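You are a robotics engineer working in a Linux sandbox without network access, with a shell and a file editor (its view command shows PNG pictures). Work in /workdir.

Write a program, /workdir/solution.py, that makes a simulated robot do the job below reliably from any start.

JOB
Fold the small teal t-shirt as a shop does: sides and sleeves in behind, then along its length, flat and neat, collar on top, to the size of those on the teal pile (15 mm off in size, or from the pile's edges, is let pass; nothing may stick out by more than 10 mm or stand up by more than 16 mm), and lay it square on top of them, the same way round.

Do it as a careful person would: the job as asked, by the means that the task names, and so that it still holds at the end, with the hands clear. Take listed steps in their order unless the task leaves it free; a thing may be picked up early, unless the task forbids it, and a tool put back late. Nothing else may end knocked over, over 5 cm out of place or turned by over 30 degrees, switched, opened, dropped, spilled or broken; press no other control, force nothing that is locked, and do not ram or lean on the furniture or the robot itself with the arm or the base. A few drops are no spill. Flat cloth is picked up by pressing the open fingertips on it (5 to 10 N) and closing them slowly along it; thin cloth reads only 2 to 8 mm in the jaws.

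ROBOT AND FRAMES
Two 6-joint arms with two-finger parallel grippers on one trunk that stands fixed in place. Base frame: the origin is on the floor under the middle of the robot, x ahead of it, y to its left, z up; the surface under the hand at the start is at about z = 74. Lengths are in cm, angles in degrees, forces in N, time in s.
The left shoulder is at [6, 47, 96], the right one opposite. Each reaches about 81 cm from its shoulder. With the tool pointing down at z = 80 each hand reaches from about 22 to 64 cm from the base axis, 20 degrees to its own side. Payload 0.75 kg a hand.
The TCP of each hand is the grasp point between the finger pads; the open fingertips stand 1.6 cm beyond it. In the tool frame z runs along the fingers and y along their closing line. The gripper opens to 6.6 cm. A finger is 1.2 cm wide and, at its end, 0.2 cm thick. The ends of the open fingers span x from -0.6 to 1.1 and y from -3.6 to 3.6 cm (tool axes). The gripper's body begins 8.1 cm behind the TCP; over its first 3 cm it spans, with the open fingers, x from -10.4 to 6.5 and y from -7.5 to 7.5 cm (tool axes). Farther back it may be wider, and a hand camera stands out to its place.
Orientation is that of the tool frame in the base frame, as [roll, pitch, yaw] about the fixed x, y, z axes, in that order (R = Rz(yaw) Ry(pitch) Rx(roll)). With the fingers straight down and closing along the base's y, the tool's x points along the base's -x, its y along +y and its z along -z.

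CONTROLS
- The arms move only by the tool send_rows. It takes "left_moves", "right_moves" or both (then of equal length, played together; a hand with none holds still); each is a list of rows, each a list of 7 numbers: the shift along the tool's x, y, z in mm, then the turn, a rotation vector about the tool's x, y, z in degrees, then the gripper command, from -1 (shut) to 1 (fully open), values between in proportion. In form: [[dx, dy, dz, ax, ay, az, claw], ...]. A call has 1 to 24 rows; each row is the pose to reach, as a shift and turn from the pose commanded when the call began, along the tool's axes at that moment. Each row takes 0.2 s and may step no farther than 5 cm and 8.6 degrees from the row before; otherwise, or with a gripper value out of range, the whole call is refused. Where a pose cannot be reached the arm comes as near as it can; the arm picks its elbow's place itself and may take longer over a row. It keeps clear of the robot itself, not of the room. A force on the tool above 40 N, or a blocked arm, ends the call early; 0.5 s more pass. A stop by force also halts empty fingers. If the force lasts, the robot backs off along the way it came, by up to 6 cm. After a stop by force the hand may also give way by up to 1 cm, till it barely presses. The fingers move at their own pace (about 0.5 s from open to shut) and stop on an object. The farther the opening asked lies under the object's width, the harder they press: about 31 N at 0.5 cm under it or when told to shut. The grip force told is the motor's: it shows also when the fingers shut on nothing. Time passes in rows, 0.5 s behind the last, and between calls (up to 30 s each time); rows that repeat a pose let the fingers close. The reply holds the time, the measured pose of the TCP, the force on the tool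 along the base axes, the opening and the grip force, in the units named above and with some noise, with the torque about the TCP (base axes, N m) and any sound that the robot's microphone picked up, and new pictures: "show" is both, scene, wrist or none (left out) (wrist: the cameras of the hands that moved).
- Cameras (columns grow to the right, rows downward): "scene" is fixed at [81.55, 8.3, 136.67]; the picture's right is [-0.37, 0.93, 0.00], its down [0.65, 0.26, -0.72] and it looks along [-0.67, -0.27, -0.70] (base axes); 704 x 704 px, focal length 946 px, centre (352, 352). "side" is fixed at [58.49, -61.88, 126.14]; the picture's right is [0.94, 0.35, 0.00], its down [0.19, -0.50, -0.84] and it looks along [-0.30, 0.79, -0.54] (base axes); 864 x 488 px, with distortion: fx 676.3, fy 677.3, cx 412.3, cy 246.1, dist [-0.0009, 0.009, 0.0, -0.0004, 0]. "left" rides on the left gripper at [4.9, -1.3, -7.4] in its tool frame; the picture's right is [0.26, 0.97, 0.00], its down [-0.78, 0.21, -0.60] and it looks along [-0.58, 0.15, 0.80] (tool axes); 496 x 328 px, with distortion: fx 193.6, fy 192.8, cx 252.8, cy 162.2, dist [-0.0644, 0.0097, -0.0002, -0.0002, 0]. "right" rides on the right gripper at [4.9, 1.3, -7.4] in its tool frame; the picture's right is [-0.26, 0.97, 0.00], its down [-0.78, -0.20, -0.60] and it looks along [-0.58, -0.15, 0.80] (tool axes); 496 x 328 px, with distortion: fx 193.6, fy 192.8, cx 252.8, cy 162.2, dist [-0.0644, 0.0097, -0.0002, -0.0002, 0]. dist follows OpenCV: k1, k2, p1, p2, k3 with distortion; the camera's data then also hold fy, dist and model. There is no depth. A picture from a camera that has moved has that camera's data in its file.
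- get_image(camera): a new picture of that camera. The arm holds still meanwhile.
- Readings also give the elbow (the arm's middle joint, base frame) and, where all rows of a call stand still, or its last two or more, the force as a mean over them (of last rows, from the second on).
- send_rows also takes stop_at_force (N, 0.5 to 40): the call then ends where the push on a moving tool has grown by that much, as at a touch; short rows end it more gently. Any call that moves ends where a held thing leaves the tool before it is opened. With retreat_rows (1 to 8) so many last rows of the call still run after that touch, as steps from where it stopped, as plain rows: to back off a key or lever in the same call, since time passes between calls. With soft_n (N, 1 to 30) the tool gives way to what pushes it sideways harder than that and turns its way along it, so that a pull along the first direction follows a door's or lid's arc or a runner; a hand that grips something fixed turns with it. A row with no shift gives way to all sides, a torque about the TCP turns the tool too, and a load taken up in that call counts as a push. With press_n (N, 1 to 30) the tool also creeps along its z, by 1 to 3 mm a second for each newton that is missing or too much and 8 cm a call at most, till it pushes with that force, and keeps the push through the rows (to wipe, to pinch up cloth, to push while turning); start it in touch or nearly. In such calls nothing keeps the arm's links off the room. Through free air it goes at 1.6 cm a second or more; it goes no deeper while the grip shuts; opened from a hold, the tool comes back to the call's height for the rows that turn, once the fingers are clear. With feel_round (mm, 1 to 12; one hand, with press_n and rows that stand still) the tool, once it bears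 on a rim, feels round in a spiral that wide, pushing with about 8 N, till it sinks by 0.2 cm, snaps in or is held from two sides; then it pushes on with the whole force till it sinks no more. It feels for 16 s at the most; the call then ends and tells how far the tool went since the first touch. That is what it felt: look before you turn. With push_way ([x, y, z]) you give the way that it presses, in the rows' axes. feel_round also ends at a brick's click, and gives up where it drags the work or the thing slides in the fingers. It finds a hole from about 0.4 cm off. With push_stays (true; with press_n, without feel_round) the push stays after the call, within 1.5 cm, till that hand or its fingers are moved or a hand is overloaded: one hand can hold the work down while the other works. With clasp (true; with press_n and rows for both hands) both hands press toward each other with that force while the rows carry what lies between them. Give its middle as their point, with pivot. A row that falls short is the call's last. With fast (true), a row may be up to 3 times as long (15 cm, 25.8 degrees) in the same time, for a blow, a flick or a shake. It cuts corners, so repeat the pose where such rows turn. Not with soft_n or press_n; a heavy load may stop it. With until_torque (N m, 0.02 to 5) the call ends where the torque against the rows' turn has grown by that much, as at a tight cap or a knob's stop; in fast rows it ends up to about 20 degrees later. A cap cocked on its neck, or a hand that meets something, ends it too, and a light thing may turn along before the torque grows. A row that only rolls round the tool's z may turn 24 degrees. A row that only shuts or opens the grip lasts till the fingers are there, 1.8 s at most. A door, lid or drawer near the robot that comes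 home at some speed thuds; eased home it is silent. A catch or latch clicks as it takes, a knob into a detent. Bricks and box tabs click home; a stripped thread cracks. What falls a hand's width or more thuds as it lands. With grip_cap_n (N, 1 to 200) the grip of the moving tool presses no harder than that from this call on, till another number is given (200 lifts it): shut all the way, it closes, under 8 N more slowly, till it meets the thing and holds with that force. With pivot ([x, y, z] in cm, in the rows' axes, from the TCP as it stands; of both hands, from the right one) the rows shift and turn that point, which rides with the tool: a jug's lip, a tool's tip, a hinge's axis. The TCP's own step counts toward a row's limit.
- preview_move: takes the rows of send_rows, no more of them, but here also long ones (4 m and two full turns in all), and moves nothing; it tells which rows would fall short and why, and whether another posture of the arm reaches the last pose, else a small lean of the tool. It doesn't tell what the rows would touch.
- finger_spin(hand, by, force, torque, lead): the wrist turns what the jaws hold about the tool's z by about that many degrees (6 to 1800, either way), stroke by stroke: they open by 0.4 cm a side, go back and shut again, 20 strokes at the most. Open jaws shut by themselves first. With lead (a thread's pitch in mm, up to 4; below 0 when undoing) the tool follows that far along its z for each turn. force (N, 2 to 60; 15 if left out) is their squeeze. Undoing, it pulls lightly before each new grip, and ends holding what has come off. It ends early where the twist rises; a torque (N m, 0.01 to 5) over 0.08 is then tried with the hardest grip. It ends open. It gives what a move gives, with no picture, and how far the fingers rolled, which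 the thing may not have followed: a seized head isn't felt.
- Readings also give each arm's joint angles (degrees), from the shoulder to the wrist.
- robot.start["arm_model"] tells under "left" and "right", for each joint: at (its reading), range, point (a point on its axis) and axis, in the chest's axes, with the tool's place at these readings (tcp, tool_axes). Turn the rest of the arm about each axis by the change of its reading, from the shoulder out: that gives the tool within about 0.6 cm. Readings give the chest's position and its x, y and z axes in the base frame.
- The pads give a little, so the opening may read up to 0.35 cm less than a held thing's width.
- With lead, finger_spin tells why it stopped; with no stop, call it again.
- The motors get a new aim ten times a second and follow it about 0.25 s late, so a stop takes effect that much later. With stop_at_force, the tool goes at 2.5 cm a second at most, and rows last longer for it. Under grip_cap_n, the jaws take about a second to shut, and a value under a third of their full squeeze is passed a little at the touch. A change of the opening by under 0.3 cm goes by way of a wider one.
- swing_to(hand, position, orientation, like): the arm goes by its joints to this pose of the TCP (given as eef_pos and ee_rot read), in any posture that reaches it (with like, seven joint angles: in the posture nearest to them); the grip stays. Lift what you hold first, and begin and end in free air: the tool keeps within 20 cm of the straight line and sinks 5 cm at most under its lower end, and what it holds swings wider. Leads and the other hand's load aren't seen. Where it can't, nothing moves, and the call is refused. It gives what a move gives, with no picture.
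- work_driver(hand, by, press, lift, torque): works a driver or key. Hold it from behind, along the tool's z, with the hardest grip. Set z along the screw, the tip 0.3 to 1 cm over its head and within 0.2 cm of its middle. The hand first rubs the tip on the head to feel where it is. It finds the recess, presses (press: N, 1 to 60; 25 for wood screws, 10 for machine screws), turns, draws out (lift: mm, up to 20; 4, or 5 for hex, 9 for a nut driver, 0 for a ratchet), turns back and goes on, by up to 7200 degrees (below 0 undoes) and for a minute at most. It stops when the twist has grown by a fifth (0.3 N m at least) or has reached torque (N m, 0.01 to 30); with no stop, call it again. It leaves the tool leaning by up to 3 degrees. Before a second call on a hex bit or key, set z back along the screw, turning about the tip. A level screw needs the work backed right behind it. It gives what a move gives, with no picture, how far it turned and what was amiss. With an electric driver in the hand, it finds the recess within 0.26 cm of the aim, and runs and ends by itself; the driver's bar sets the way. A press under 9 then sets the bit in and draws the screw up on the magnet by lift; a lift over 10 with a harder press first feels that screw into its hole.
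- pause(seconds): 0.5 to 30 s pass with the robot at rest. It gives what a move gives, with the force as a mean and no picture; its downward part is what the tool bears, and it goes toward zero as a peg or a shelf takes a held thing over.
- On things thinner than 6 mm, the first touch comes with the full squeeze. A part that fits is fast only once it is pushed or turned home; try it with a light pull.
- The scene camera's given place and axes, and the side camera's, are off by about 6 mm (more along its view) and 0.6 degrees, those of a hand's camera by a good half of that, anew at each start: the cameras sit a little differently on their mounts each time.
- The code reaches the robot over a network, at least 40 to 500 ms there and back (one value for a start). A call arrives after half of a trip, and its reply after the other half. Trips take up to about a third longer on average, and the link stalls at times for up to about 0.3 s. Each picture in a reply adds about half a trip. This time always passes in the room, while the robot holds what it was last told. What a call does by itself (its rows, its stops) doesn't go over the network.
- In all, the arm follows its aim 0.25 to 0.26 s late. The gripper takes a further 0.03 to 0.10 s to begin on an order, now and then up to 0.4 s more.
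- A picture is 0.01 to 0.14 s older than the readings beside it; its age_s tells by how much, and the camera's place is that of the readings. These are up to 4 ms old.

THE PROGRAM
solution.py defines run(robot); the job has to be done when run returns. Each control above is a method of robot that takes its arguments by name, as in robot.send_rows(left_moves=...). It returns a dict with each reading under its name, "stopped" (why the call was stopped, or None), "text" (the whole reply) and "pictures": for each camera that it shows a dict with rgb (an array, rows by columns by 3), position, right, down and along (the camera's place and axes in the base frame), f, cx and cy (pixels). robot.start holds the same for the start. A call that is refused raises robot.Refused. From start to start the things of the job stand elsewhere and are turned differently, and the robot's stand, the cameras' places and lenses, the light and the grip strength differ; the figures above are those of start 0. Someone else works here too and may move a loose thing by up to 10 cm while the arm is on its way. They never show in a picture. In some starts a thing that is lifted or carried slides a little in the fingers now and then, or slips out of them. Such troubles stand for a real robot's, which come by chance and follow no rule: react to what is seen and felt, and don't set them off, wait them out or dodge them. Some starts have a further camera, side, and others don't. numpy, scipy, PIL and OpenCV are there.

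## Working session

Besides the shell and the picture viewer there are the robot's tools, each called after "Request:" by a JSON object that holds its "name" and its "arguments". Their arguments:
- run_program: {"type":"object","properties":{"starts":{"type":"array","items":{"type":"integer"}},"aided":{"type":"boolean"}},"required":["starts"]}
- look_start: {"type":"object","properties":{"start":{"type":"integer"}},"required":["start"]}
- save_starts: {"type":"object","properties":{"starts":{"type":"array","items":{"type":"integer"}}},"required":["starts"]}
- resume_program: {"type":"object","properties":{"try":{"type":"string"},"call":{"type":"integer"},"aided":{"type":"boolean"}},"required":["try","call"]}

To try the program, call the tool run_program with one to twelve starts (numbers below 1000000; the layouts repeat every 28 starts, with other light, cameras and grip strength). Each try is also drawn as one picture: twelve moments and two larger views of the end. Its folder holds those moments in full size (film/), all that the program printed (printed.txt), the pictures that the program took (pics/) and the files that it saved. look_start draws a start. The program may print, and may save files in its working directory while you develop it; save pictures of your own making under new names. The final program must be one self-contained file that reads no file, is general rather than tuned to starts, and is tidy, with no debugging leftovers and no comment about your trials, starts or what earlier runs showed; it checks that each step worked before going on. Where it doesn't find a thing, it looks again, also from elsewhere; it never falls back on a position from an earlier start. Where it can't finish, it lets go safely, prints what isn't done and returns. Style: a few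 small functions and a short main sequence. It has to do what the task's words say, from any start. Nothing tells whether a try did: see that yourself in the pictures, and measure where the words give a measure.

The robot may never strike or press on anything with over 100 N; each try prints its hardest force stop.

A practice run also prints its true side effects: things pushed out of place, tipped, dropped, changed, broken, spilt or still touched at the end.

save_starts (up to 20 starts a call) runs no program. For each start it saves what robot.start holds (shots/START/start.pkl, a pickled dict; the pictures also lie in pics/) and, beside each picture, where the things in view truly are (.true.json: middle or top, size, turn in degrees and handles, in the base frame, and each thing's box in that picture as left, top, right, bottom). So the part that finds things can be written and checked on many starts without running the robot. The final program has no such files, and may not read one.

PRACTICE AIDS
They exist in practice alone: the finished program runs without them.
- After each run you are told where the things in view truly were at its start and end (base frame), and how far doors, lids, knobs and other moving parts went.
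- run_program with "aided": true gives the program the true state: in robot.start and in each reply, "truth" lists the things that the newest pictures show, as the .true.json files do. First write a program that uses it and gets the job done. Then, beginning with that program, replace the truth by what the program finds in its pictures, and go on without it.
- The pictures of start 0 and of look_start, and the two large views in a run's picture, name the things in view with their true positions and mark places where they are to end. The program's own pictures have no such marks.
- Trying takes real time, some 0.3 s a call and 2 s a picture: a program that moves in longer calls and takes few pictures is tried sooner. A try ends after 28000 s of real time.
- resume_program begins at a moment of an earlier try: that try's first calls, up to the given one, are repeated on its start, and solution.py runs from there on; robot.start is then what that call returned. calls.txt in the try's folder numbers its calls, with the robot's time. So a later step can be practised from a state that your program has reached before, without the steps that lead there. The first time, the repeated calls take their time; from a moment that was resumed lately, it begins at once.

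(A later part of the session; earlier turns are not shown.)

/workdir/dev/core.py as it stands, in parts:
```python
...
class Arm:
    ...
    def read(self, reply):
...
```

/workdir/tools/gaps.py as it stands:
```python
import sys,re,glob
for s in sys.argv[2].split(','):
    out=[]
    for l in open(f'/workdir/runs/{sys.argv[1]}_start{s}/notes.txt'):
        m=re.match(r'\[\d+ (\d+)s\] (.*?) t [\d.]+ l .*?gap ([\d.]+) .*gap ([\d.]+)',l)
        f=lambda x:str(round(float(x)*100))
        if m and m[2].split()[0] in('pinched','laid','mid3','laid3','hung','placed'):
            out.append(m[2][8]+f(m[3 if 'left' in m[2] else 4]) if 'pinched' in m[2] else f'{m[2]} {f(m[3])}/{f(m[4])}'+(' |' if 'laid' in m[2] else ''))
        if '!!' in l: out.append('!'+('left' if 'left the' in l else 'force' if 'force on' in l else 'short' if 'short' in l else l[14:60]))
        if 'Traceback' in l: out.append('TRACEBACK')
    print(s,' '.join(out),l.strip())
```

Request:
{"name": "run_program", "arguments": {"starts": [8,5,0,15,23,20,25,27,11,22,4,12], "aided": true}}

```text
start 8: the program ran to its end; ended at 427 s after 267 calls; force stops 0; side effects: none; picture: runs/018_start8/film.png
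truly, at the start (base frame, cm): small teal t-shirt middle [43.6, -1.8, 74.2], its own corners (two of the hem, then the upper outer ends) [[25.3, -19.5, 74.2], [21.2, 10.3, 74.3], [50.5, 22.3, 74.3], [56.7, -23.3, 74.3]], the middle of its top edge [61.4, 0.6, 74.2], 100% lying open; folded teal t-shirt middle [35.0, -37.4, 79.1], turned -95.0 degrees; folded teal t-shirt middle [34.4, -37.4, 77.0], turned -94.0 degrees; folded teal t-shirt middle [34.9, -38.0, 75.0], turned -96.0 degrees
truly, at the end (base frame, cm): small teal t-shirt middle [33.0, -37.4, 81.4], its own corners (two of the hem, then the upper outer ends) [[42.0, -33.4, 80.6], [38.7, -43.8, 81.1], [38.4, -34.9, 81.4], [36.0, -39.7, 81.7]], the middle of its top edge [42.8, -38.6, 80.3], 28% lying open; folded teal t-shirt middle [35.3, -37.6, 79.1], turned -98.0 degrees; folded teal t-shirt middle [34.6, -37.5, 77.0], turned -96.0 degrees; folded teal t-shirt middle [34.9, -37.9, 75.0], turned -98.0 degrees

start 5: the program ran to its end; ended at 547 s after 282 calls; force stops 0; side effects: none; picture: runs/018_start5/film.png
truly, at the start (base frame, cm): small teal t-shirt middle [44.9, 3.0, 74.2], its own corners (two of the hem, then the upper outer ends) [[24.9, -12.8, 74.2], [23.9, 17.4, 74.3], [54.2, 26.4, 74.3], [55.8, -19.6, 74.3]], the middle of its top edge [62.9, 3.6, 74.2], 100% lying open; folded teal t-shirt middle [44.8, -35.6, 79.1], turned -100.0 degrees; folded teal t-shirt middle [44.1, -35.5, 77.0], turned -99.0 degrees; folded teal t-shirt middle [44.6, -36.1, 75.0], turned -101.0 degrees
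truly, at the end (base frame, cm): small teal t-shirt middle [42.9, -34.2, 81.3], its own corners (two of the hem, then the upper outer ends) [[51.0, -28.7, 80.5], [48.1, -44.2, 80.6], [50.2, -34.9, 81.5], [46.0, -38.8, 81.4]], the middle of its top edge [52.3, -35.1, 80.3], 30% lying open; folded teal t-shirt middle [45.0, -34.9, 79.1], turned -102.0 degrees; folded teal t-shirt middle [44.0, -34.9, 77.0], turned -102.0 degrees; folded teal t-shirt middle [44.6, -35.1, 75.0], turned -102.0 degrees

start 0: the simulator could not run this start; take another

start 15: the program ran to its end; ended at 565 s after 285 calls; force stops 0; side effects: none; picture: runs/018_start15/film.png
truly, at the start (base frame, cm): small teal t-shirt middle [45.1, -7.7, 74.2], its own corners (two of the hem, then the upper outer ends) [[25.5, -23.9, 74.2], [23.8, 6.2, 74.3], [53.8, 15.9, 74.3], [56.5, -30.1, 74.3]], the middle of its top edge [63.1, -6.6, 74.2], 100% lying open; folded teal t-shirt middle [42.1, -48.8, 79.1], turned -121.0 degrees; folded teal t-shirt middle [41.1, -48.5, 77.0], turned -119.0 degrees; folded teal t-shirt middle [41.3, -49.1, 75.0], turned -122.0 degrees
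truly, at the end (base frame, cm): small teal t-shirt middle [41.4, -48.4, 81.3], its own corners (two of the hem, then the upper outer ends) [[52.0, -45.7, 80.8], [44.9, -58.2, 80.6], [44.8, -48.7, 80.8], [44.7, -51.4, 82.4]], the middle of its top edge [50.9, -52.7, 80.3], 31% lying open; folded teal t-shirt middle [43.1, -49.2, 79.1], turned -120.0 degrees; folded teal t-shirt middle [41.9, -48.9, 77.0], turned -121.0 degrees; folded teal t-shirt middle [42.1, -49.4, 75.0], turned -122.0 degrees

start 23: the simulator could not run this start; take another

start 20: the program ran to its end; ended at 457 s after 296 calls; force stops 0; side effects: none; picture: runs/018_start20/film.png
truly, at the start (base frame, cm): small teal t-shirt middle [42.3, -2.2, 74.2], its own corners (two of the hem, then the upper outer ends) [[21.4, -16.7, 74.2], [22.2, 13.4, 74.3], [53.0, 20.5, 74.3], [51.8, -25.5, 74.3]], the middle of its top edge [60.3, -2.7, 74.2], 100% lying open; folded teal t-shirt middle [31.5, -41.1, 79.1], turned -97.0 degrees; folded teal t-shirt middle [30.9, -41.0, 77.0], turned -96.0 degrees; folded teal t-shirt middle [31.3, -41.6, 75.0], turned -99.0 degrees
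truly, at the end (base frame, cm): small teal t-shirt middle [32.1, -41.2, 81.2], its own corners (two of the hem, then the upper outer ends) [[41.3, -34.9, 80.6], [38.1, -49.7, 80.5], [36.9, -37.9, 80.6], [34.8, -45.8, 81.5]], the middle of its top edge [42.2, -44.4, 80.3], 31% lying open; folded teal t-shirt middle [33.0, -41.4, 79.1], turned -100.0 degrees; folded teal t-shirt middle [32.4, -41.2, 77.0], turned -99.0 degrees; folded teal t-shirt middle [32.7, -41.6, 75.0], turned -100.0 degrees

start 25: the program ran to its end; ended at 487 s after 306 calls; force stops 0; side effects: none; picture: runs/018_start25/film.png
truly, at the start (base frame, cm): small teal t-shirt middle [49.9, -12.0, 74.2], its own corners (two of the hem, then the upper outer ends) [[29.9, -27.8, 74.2], [28.9, 2.4, 74.3], [59.2, 11.4, 74.3], [60.8, -34.6, 74.3]], the middle of its top edge [67.9, -11.4, 74.2], 100% lying open; folded teal t-shirt middle [50.4, -49.1, 79.1], turned -78.0 degrees; folded teal t-shirt middle [49.8, -48.8, 77.0], turned -77.0 degrees; folded teal t-shirt middle [50.6, -49.3, 75.0], turned -79.0 degrees
truly, at the end (base frame, cm): small teal t-shirt middle [48.2, -50.3, 81.3], its own corners (two of the hem, then the upper outer ends) [[52.2, -37.1, 78.7], [55.9, -55.5, 81.2], [51.6, -46.3, 80.9], [53.2, -54.1, 82.9]], the middle of its top edge [58.9, -49.6, 80.3], 32% lying open; folded teal t-shirt middle [50.4, -49.3, 79.1], turned -79.0 degrees; folded teal t-shirt middle [49.8, -48.9, 77.0], turned -77.0 degrees; folded teal t-shirt middle [50.2, -48.7, 75.0], turned -77.0 degrees

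start 27: the program ran to its end; ended at 616 s after 370 calls; force stops 0; side effects: none; picture: runs/018_start27/film.png
truly, at the start (base frame, cm): small teal t-shirt middle [39.9, -12.0, 74.2], its own corners (two of the hem, then the upper outer ends) [[19.9, -27.8, 74.2], [18.9, 2.4, 74.3], [49.2, 11.4, 74.3], [50.8, -34.6, 74.3]], the middle of its top edge [57.9, -11.4, 74.2], 100% lying open; folded teal t-shirt middle [32.7, -47.5, 79.1], turned -72.0 degrees; folded teal t-shirt middle [32.0, -47.3, 77.0], turned -71.0 degrees; folded teal t-shirt middle [32.8, -47.6, 75.0], turned -74.0 degrees
truly, at the end (base frame, cm): small teal t-shirt middle [34.6, -51.5, 81.7], its own corners (two of the hem, then the upper outer ends) [[41.1, -51.4, 83.8], [43.1, -56.9, 80.8], [36.1, -45.7, 81.0], [37.8, -53.4, 82.8]], the middle of its top edge [44.4, -47.9, 80.3], 23% lying open; folded teal t-shirt middle [36.9, -49.2, 79.1], turned -74.0 degrees; folded teal t-shirt middle [36.0, -46.1, 77.0], turned -73.0 degrees; folded teal t-shirt middle [36.3, -46.3, 75.0], turned -74.0 degrees
tion.py", line 811, in experiment
    move_pile(hands, np.r_[pile, top[3:]], home, stacked_outline)
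    ~~~~~~~~~^^^^^^^^^^^^^^^^^^^^^^^^^^^^^^^^^^^^^^^^^^^^^^^^^^^^
  File "solution.py", line 743, in move_pile
    raise Trouble("the pile does not slide")
<run_path>.Trouble: the pile does not slide

start 11: the program ran to its end; ended at 309 s after 201 calls; force stops 1, the hardest at 40 N; side effects: tee pile was pushed out of place; tee pile was pushed out of place; picture: runs/018_start11/film.png
truly, at the start (base frame, cm): small teal t-shirt middle [40.7, 2.9, 74.2], its own corners (two of the hem, then the upper outer ends) [[20.6, -12.6, 74.2], [19.8, 17.5, 74.2], [50.2, 26.2, 74.3], [51.3, -19.9, 74.3]], the middle of its top edge [58.7, 3.4, 74.2], 100% lying open; folded teal t-shirt middle [29.6, -37.3, 79.1], turned -96.0 degrees; folded teal t-shirt middle [29.0, -37.3, 77.0], turned -94.0 degrees; folded teal t-shirt middle [29.6, -37.9, 75.0], turned -97.0 degrees
truly, at the end (base frame, cm): small teal t-shirt middle [38.0, 11.4, 75.1], its own corners (two of the hem, then the upper outer ends) [[28.9, 16.6, 74.7], [29.4, 7.6, 74.6], [35.9, 16.8, 75.0], [36.1, 8.7, 75.4]], the middle of its top edge [27.8, 12.3, 74.2], 29% lying open; folded teal t-shirt middle [35.6, -20.5, 78.8], turned -83.0 degrees; folded teal t-shirt middle [32.9, -26.2, 76.8], turned -92.0 degrees; folded teal t-shirt middle [32.1, -30.3, 75.0], turned -94.0 degrees
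ile_outline)
  File "solution.py", line 742, in move_pile
    pile = locate(hands, "pile", shape, np.r_[aim, pile[3:]])
  File "solution.py", line 489, in locate
    raise Trouble(f"the {what} is not to be seen in its proper shape")
<run_path>.Trouble: the pile is not to be seen in its proper shape

start 22: the program ran to its end; ended at 487 s after 284 calls; force stops 0; side effects: none; picture: runs/018_start22/film.png
truly, at the start (base frame, cm): small teal t-shirt middle [47.0, -10.9, 74.2], its own corners (two of the hem, then the upper outer ends) [[24.9, -23.5, 74.2], [28.3, 6.4, 74.2], [59.6, 10.9, 74.3], [54.4, -34.9, 74.3]], the middle of its top edge [64.9, -12.9, 74.2], 100% lying open; folded teal t-shirt middle [34.7, -52.2, 79.1], turned -90.0 degrees; folded teal t-shirt middle [34.2, -52.2, 77.0], turned -89.0 degrees; folded teal t-shirt middle [34.8, -52.8, 75.0], turned -91.0 degrees
truly, at the end (base frame, cm): small teal t-shirt middle [33.0, -52.1, 80.8], its own corners (two of the hem, then the upper outer ends) [[37.4, -44.0, 78.4], [39.8, -62.5, 80.9], [36.4, -48.9, 80.6], [41.0, -47.0, 80.2]], the middle of its top edge [43.6, -52.9, 80.2], 34% lying open; folded teal t-shirt middle [33.8, -53.1, 79.1], turned -89.0 degrees; folded teal t-shirt middle [33.3, -52.8, 77.0], turned -88.0 degrees; folded teal t-shirt middle [34.0, -52.3, 75.0], turned -91.0 degrees; slim black battery middle [39.7, 68.3, 75.7], turned 0.0 degrees

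start 4: the program ran to its end; ended at 531 s after 311 calls; force stops 0; side effects: none; picture: runs/018_start4/film.png
truly, at the start (base frame, cm): small teal t-shirt middle [41.0, 2.0, 74.2], its own corners (two of the hem, then the upper outer ends) [[20.6, -13.2, 74.2], [20.4, 16.9, 74.3], [50.9, 25.1, 74.3], [51.2, -20.9, 74.3]], the middle of its top edge [59.0, 2.1, 74.2], 100% lying open; folded teal t-shirt middle [33.9, -37.0, 79.1], turned -102.0 degrees; folded teal t-shirt middle [33.2, -36.9, 77.0], turned -101.0 degrees; folded teal t-shirt middle [33.6, -37.5, 75.0], turned -104.0 degrees
truly, at the end (base frame, cm): small teal t-shirt middle [31.8, -36.3, 81.4], its own corners (two of the hem, then the upper outer ends) [[41.4, -32.8, 80.9], [34.8, -46.9, 81.0], [36.8, -33.4, 82.3], [35.2, -41.0, 81.7]], the middle of its top edge [42.3, -37.9, 80.3], 30% lying open; folded teal t-shirt middle [33.6, -37.0, 79.1], turned -105.0 degrees; folded teal t-shirt middle [32.8, -36.8, 77.0], turned -104.0 degrees; folded teal t-shirt middle [33.1, -37.1, 75.0], turned -105.0 degrees

start 12: the program ran to its end; ended at 492 s after 282 calls; force stops 0; side effects: none; picture: runs/018_start12/film.png
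truly, at the start (base frame, cm): small teal t-shirt middle [44.9, -2.0, 74.2], its own corners (two of the hem, then the upper outer ends) [[24.9, -17.8, 74.2], [23.9, 12.4, 74.3], [54.2, 21.4, 74.3], [55.8, -24.6, 74.3]], the middle of its top edge [62.9, -1.4, 74.2], 100% lying open; folded teal t-shirt middle [45.5, -37.9, 79.1], turned -71.0 degrees; folded teal t-shirt middle [44.9, -37.7, 77.0], turned -70.0 degrees; folded teal t-shirt middle [45.7, -38.0, 75.0], turned -72.0 degrees
truly, at the end (base frame, cm): small teal t-shirt middle [44.1, -38.6, 81.6], its own corners (two of the hem, then the upper outer ends) [[47.6, -29.4, 80.3], [53.0, -46.0, 81.2], [47.6, -33.4, 81.6], [48.7, -41.9, 81.9]], the middle of its top edge [53.9, -34.5, 80.3], 30% lying open; folded teal t-shirt middle [45.7, -37.9, 79.1], turned -73.0 degrees; folded teal t-shirt middle [45.1, -37.7, 77.0], turned -71.0 degrees; folded teal t-shirt middle [45.5, -37.7, 75.0], turned -73.0 degrees
```

```bash
cd /workdir; ls runs/018_start0 runs/018_start23 2>&1 | head; A=8,5,15,20,25,27,11,22,4,12; python tools/gaps.py 018 $A; python tools/shoves.py 018 $A; cat > tools/tops.py <<'E'
"""per start: fits and top_z at the stages"""
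import sys,re
for s in sys.argv[2].split(','):
    L=open(f'/workdir/runs/{sys.argv[1]}_start{s}/notes.txt').read().split('\n'); out=[]
    for i,l in enumerate(L):
        m=re.match(r'\[\d+ \d+s\] fit (side1|packet) \[(.*?)\] \[(.*?)\]',l)
        if m: out.append(m[1]+' '+' '.join('%.1f'%float(v) for v in m[2].split(',')[3:])+' ('+m[3]+')')
        m=re.match(r'\[\d+ \d+s\] (fit side1|fit packet|table|ironed|poured|patted|done) t',l)
        if m and 'truth' in L[i+1]: z=float(L[i+1].split()[-1]); out.append(m[1].replace('fit side1','z').replace('fit packet','z')+' %.1f'%(z-(80.1 if z>80.5 else 74)))
    print(s,' '.join(out))
E
python tools/tops.py 018 $A; python tools/show.py tmp/a.png 6 270 018 8,5,15,20,25,27,22,4,12,11 'fr:ov side1@-2,41,-21,21,0.7' 'fr:ov packet' 'fr:ov stack@-14,14,-14,14,7.7'
```

```text
runs/018_start0:
notes.txt
pics
printed.txt
solution.py

runs/018_start23:
notes.txt
pics
printed.txt
8 r26 l26 laid 26/26 | l26 r38 laid 22/35 | l35 r29 mid3 32/29 laid3 32/26 | l83 r64 hung 67/54 placed 70/54 [267 3172s] end
5 r26 l18 laid 18/26 | l21 r21 laid 21/21 | l29 r31 mid3 26/29 laid3 26/29 | l62 r44 hung 57/39 placed 57/42 [282 3579s] end
15 r21 l21 laid 21/21 | l19 r25 laid 19/25 | l38 r25 mid3 36/25 laid3 36/23 | l80 r88 hung 71/80 placed 71/82 [285 3707s] end
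20 r23 l16 laid 14/23 | l23 r23 laid 23/23 | l32 r30 mid3 30/30 laid3 30/30 | l53 r76 hung 46/69 placed 46/69 [296 3495s] end
25 r21 l15 laid 15/23 | l23 r29 laid 21/27 | l34 r25 mid3 34/23 laid3 34/23 | l47 r80 hung 42/72 placed 44/72 !short !short [306 3428s] end
27 r24 l15 laid 15/24 | l21 r24 laid 21/21 | l33 r27 mid3 33/27 laid3 33/27 | l66 r60 hung 60/60 placed 60/60 !short !short !short TRACEBACK [370 3902s] end
11 r21 l17 laid 17/21 | l24 r24 laid 24/24 | l24 r17 mid3 21/17 laid3 21/17 | !short !short !force TRACEBACK [201 1718s] end
22 r22 l19 laid 15/22 | l25 r25 laid 25/25 | l31 r22 mid3 31/22 laid3 31/22 | l47 r47 hung 34/43 placed 37/43 [284 3475s] end
4 r24 l20 laid 20/24 | l24 r27 laid 24/27 | l20 r31 mid3 20/31 laid3 20/31 | l78 r82 hung 75/82 placed 75/82 [311 3658s] end
12 r18 l22 laid 22/18 | l22 r22 laid 22/22 | l44 r22 mid3 41/18 laid3 41/18 | l78 r81 hung 74/78 placed 70/78 !short !short [282 3321s] end
8 u 0.13 tip [ 0.3 -9.5  1.2] F9 miss [0.1 0.1 2.0] | u 0.7 tip [-0.7  8.6  0.5] F10 miss [ 0.6  0.5 -1.9] skew [-0.3  0.3  1.0]
5 u 2.37 tip [  2.4 -10.1   1.8] F8 miss [ 0.4 -0.1 -1.0] | u 0.65 tip [0.6 9.0 1.3] F15 miss [ 0.3  0.9 -1.5] skew [-0.2  0.2  1.0]
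15 u 2.91 tip [ 2.4 -9.8  1.6] F16 miss [-0.3  0.1  0.0] | u -0.17 tip [0.0 8.6 0.9] F16 miss [ 1.3 -0.4 -0.2] skew [-0.2 -0.0 -1.0]
20 u -1.15 tip [ 0.3 -9.0  1.5] F9 miss [ 0.1 -0.3  2.0] | u 2.52 tip [-0.5  9.2  0.8] F11 miss [ 0.7 -0.3 -2.7] skew [-0.1  0.3  2.0]
25 u 0.14 tip [ 0.0 -8.8  1.1] F11 miss [ 0.2 -0.1  0.0] | u 0.08 tip [-0.6  9.2  1.6] F9 miss [ 0.6  0.0 -2.9] skew [-0.2  0.9  3.0]
27 u -4.42 tip [-0.6 -8.8  1.4] F7 miss [-0.3  0.0  1.0] | u 3.69 tip [5.6 8.6 1.5] F14 miss [-2.9 -0.9 10.1] | u -5.0 tip [-5.6 -8.4  0.9] F9 miss [ 1.1  0.6 17.1] | u 3.67 tip [ 3.8 15.4  3.5] F8 miss [-1.1  9.0 16.1] | u 4.81 tip [ 0.9 11.7  0.6] F10 miss [ 3.2 -1.7 -1.9] skew [0.2 3.1 2.0]
11  skew [0.0 0.0 0.0]
22 u -0.97 tip [-0.5 -8.8  1.5] F10 miss [ 0.8 -0.1  1.0] | u 1.45 tip [ 1.0 10.1  1.0] F9 miss [-0.7 -1.0  0.5] skew [ 0.1  1.4 -1.0]
4 u 0.85 tip [ 2.0 -9.0  1.2] F10 miss [-0.7 -0.6  1.0] | u 1.18 tip [1.8 9.6 0.6] F14 miss [-1.2  0.0 -2.4] skew [-0.3  0.3  2.0]
12 u 0.08 tip [ 0.2 -9.3  1.0] F9 miss [ 0.1 -0.1  2.0] | u 0.36 tip [-0.4  8.8  0.8] F13 miss [ 0.2  0.4 -1.8] skew [-0.3  0.4  1.0]
8 side1 9.0 7.9 8.1 8.6 (0.95) z 2.8 packet 9.3 8.1 9.2 (0.8) z 3.9 table 4.0 poured 3.5 patted 3.4 done 3.4
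5 side1 8.5 8.2 9.3 8.4 (0.99) z 2.9 packet 9.5 8.3 8.7 (0.87) z 4.0 table 3.9 poured 3.5 patted 3.2 done 3.2
15 side1 8.3 8.1 9.1 9.2 (0.97) z 3.2 packet 9.3 8.6 9.3 (0.86) z 3.7 table 3.7 poured 3.8 patted 3.7 done 3.6
20 side1 9.2 8.2 9.0 8.2 (1.0) z 2.7 packet 9.4 8.5 9.2 (0.94) z 3.4 table 3.4 ironed 3.0 poured 3.2 patted 3.0 done 3.0
25 side1 9.2 8.0 7.6 8.7 (1.0) z 2.8 packet 9.3 8.5 8.6 (0.87) z 4.1 table 4.1 poured 4.9 patted 3.6 done 3.6
27 side1 9.1 8.4 9.6 8.5 (0.97) z 3.3 packet 9.3 8.8 9.3 (0.82) z 4.1 table 3.6 poured 3.8 patted 3.3
11 side1 7.8 8.5 9.0 8.7 (0.94) z 3.0 packet 9.5 8.8 8.7 (0.9) z 3.6 table 3.5
22 side1 8.4 8.4 8.8 8.5 (0.89) z 4.1 packet 9.5 9.1 8.7 (0.92) z 4.6 table 4.4 poured 3.3 patted 3.0 done 2.9
4 side1 7.8 8.2 8.3 8.7 (0.92) z 3.1 packet 9.3 8.4 8.6 (0.81) z 4.6 table 4.0 ironed 3.6 poured 4.0 patted 3.3 done 3.3
12 side1 8.1 7.7 8.4 8.3 (1.0) z 3.1 packet 9.4 8.1 8.9 (0.87) z 4.3 table 4.1 poured 3.8 patted 3.4 done 3.4
```

View /workdir/tmp/a.png

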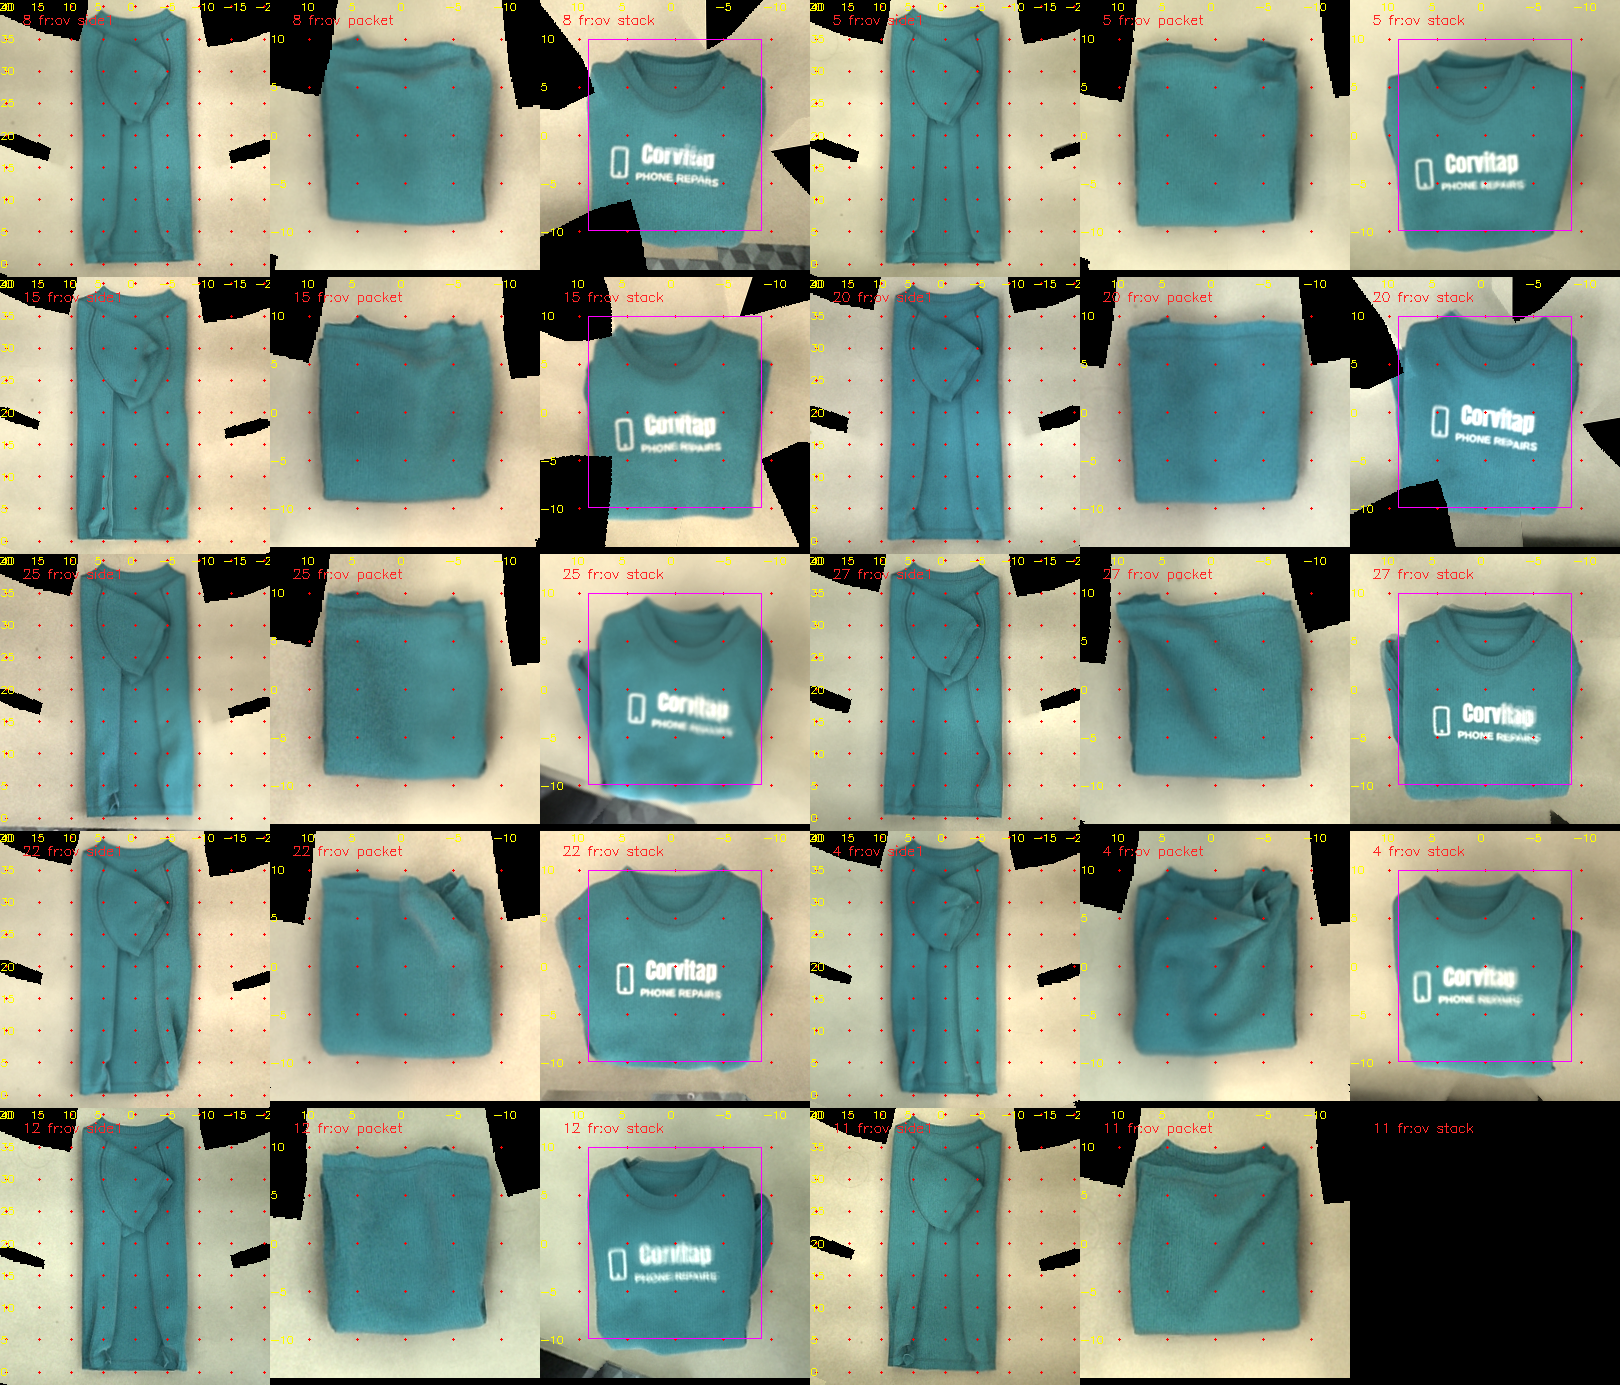

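```bash
cd /workdir && for s in 0 23; do grep -v truth runs/018_start$s/notes.txt | tail -1 | cut -c1-200; cat runs/018_start$s/printed.txt | tail -3; done; grep -h -E '!!' runs/018_start{11,25,27,12}/notes.txt | cut -c1-330; grep -E "beside|shoved|along|fit pile \[|  pile" runs/018_start11/notes.txt | sed -E 's/ l \[.* r \[/ r [/' | cut -c1-200; python tools/show.py tmp/a.png 4 400 018 8,25,22,4,12,20 'table:left@50,0,450,170' 'table:right@50,0,450,170' 'patted:left@50,0,450,170' 'patted:right@50,0,450,170'
```

```text
[233 2268s] ov pile t 420.6 l [37.79, 32.1, 100.01] err [-0.21, 0.1, 0.01] gap 6.61 Fz -0.4 r [46.17, -26.9, 89.91] err [-0.01, 0.31, -0.19] gap 6.61 Fz -4.9
[250 2219s] fit stack [36.03, -17.33, -9.2, 10.19, 9.22, 9.4] [0.52] guess [36.98, -17.12, 3.2] start [35.98, -17.12, -8.8]
[183 1674s] !! None ["right hand out of reach, approached as far as the arm can: row 15 (row 15: the arm would meet the robot's body; short by 1.3 cm and 1.0 degrees)"]
[185 1677s] !! None ["right hand out of reach, approached as far as the arm can: row 1 (row 1: the arm would meet the robot's body; short by 1.3 cm and 1.0 degrees)"]
[187 1682s] !! stopped in row 6 (right hand): the force on the tool passed its limit at 40 N (the readings are from after the stop); the commanded pose is now the measured one []
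[253 2195s] !! None ["left hand out of reach, approached as far as the arm can: row 2 (row 2: the arm can't take that pose from this posture; short by 0.5 cm and 1.0 degrees)"]
[266 3135s] !! None ["left hand out of reach, approached as far as the arm can: row 2 (row 2: the arm can't take that pose from this posture; short by 0.5 cm and 1.0 degrees)"]
[331 3735s] !! None ["right hand out of reach, approached as far as the arm can: row 15 (row 15: the arm would meet the robot's body; short by 1.1 cm and 0.0 degrees)"]
[333 3739s] !! None ["right hand out of reach, approached as far as the arm can: row 1 (row 1: the arm would meet the robot's body; short by 0.9 cm and 1.0 degrees)"]
[335 3742s] !! None ["right hand out of reach, approached as far as the arm can: row 1 (row 1: the arm would meet the robot's body; short by 2.4 cm and 4.0 degrees)"]
[226 2180s] !! None ["left hand out of reach, approached as far as the arm can: row 6 (row 6: the arm can't take that pose from this posture; short by 0.4 cm and 2.0 degrees)"]
[239 3114s] !! None ["left hand out of reach, approached as far as the arm can: row 6 (row 6: the arm can't take that pose from this posture; short by 0.5 cm and 2.0 degrees)"]
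[181 1668s] fit pile [29.95, -37.61, -5.86] [0.18, 0.3, 0.58, 0.64, 0.22, 0.4, 0.53, 0.51] guess [38.0, -43.0, 0.0] start [31.0, -39.0, -138.0]
[182 1670s]       pile [[29.6, -37.3, 79.1, -6.0], [29.0, -37.3, 77.0, -4.0], [29.6, -37.9, 75.0, -7.0]]
[184 1676s] beside t 278.5 r [24.52, -48.94, 77.46] err [0.0, 0.0, 0.0] gap 6.58 Fz 4.1
[186 1678s] shoved t 279.5 r [24.64, -48.99, 77.39] err [0.0, 0.0, 0.0] gap 6.58 Fz 4.9
[186 1678s]       pile [[29.6, -37.3, 79.1, -6.0], [29.0, -37.3, 77.0, -4.0], [29.6, -37.9, 75.0, -7.0]]
[186 1678s] along -3.39 goal [36.0, -17.0, 0.0]
[193 1701s] fit pile [34.96, -22.02, -2.52] [0.36] guess [36.0, -17.0, 0.0] start [35.0, -23.0, 0.0]
[201 1718s] fit pile [35.64, -21.9, 2.17] [0.45] guess [36.0, -17.0, 0.0] start [35.0, -23.0, 0.0]
    pile = move_pile(hands, home, shared_place(home), pile_outline)
    pile = locate(hands, "pile", shape, np.r_[aim, pile[3:]])
```

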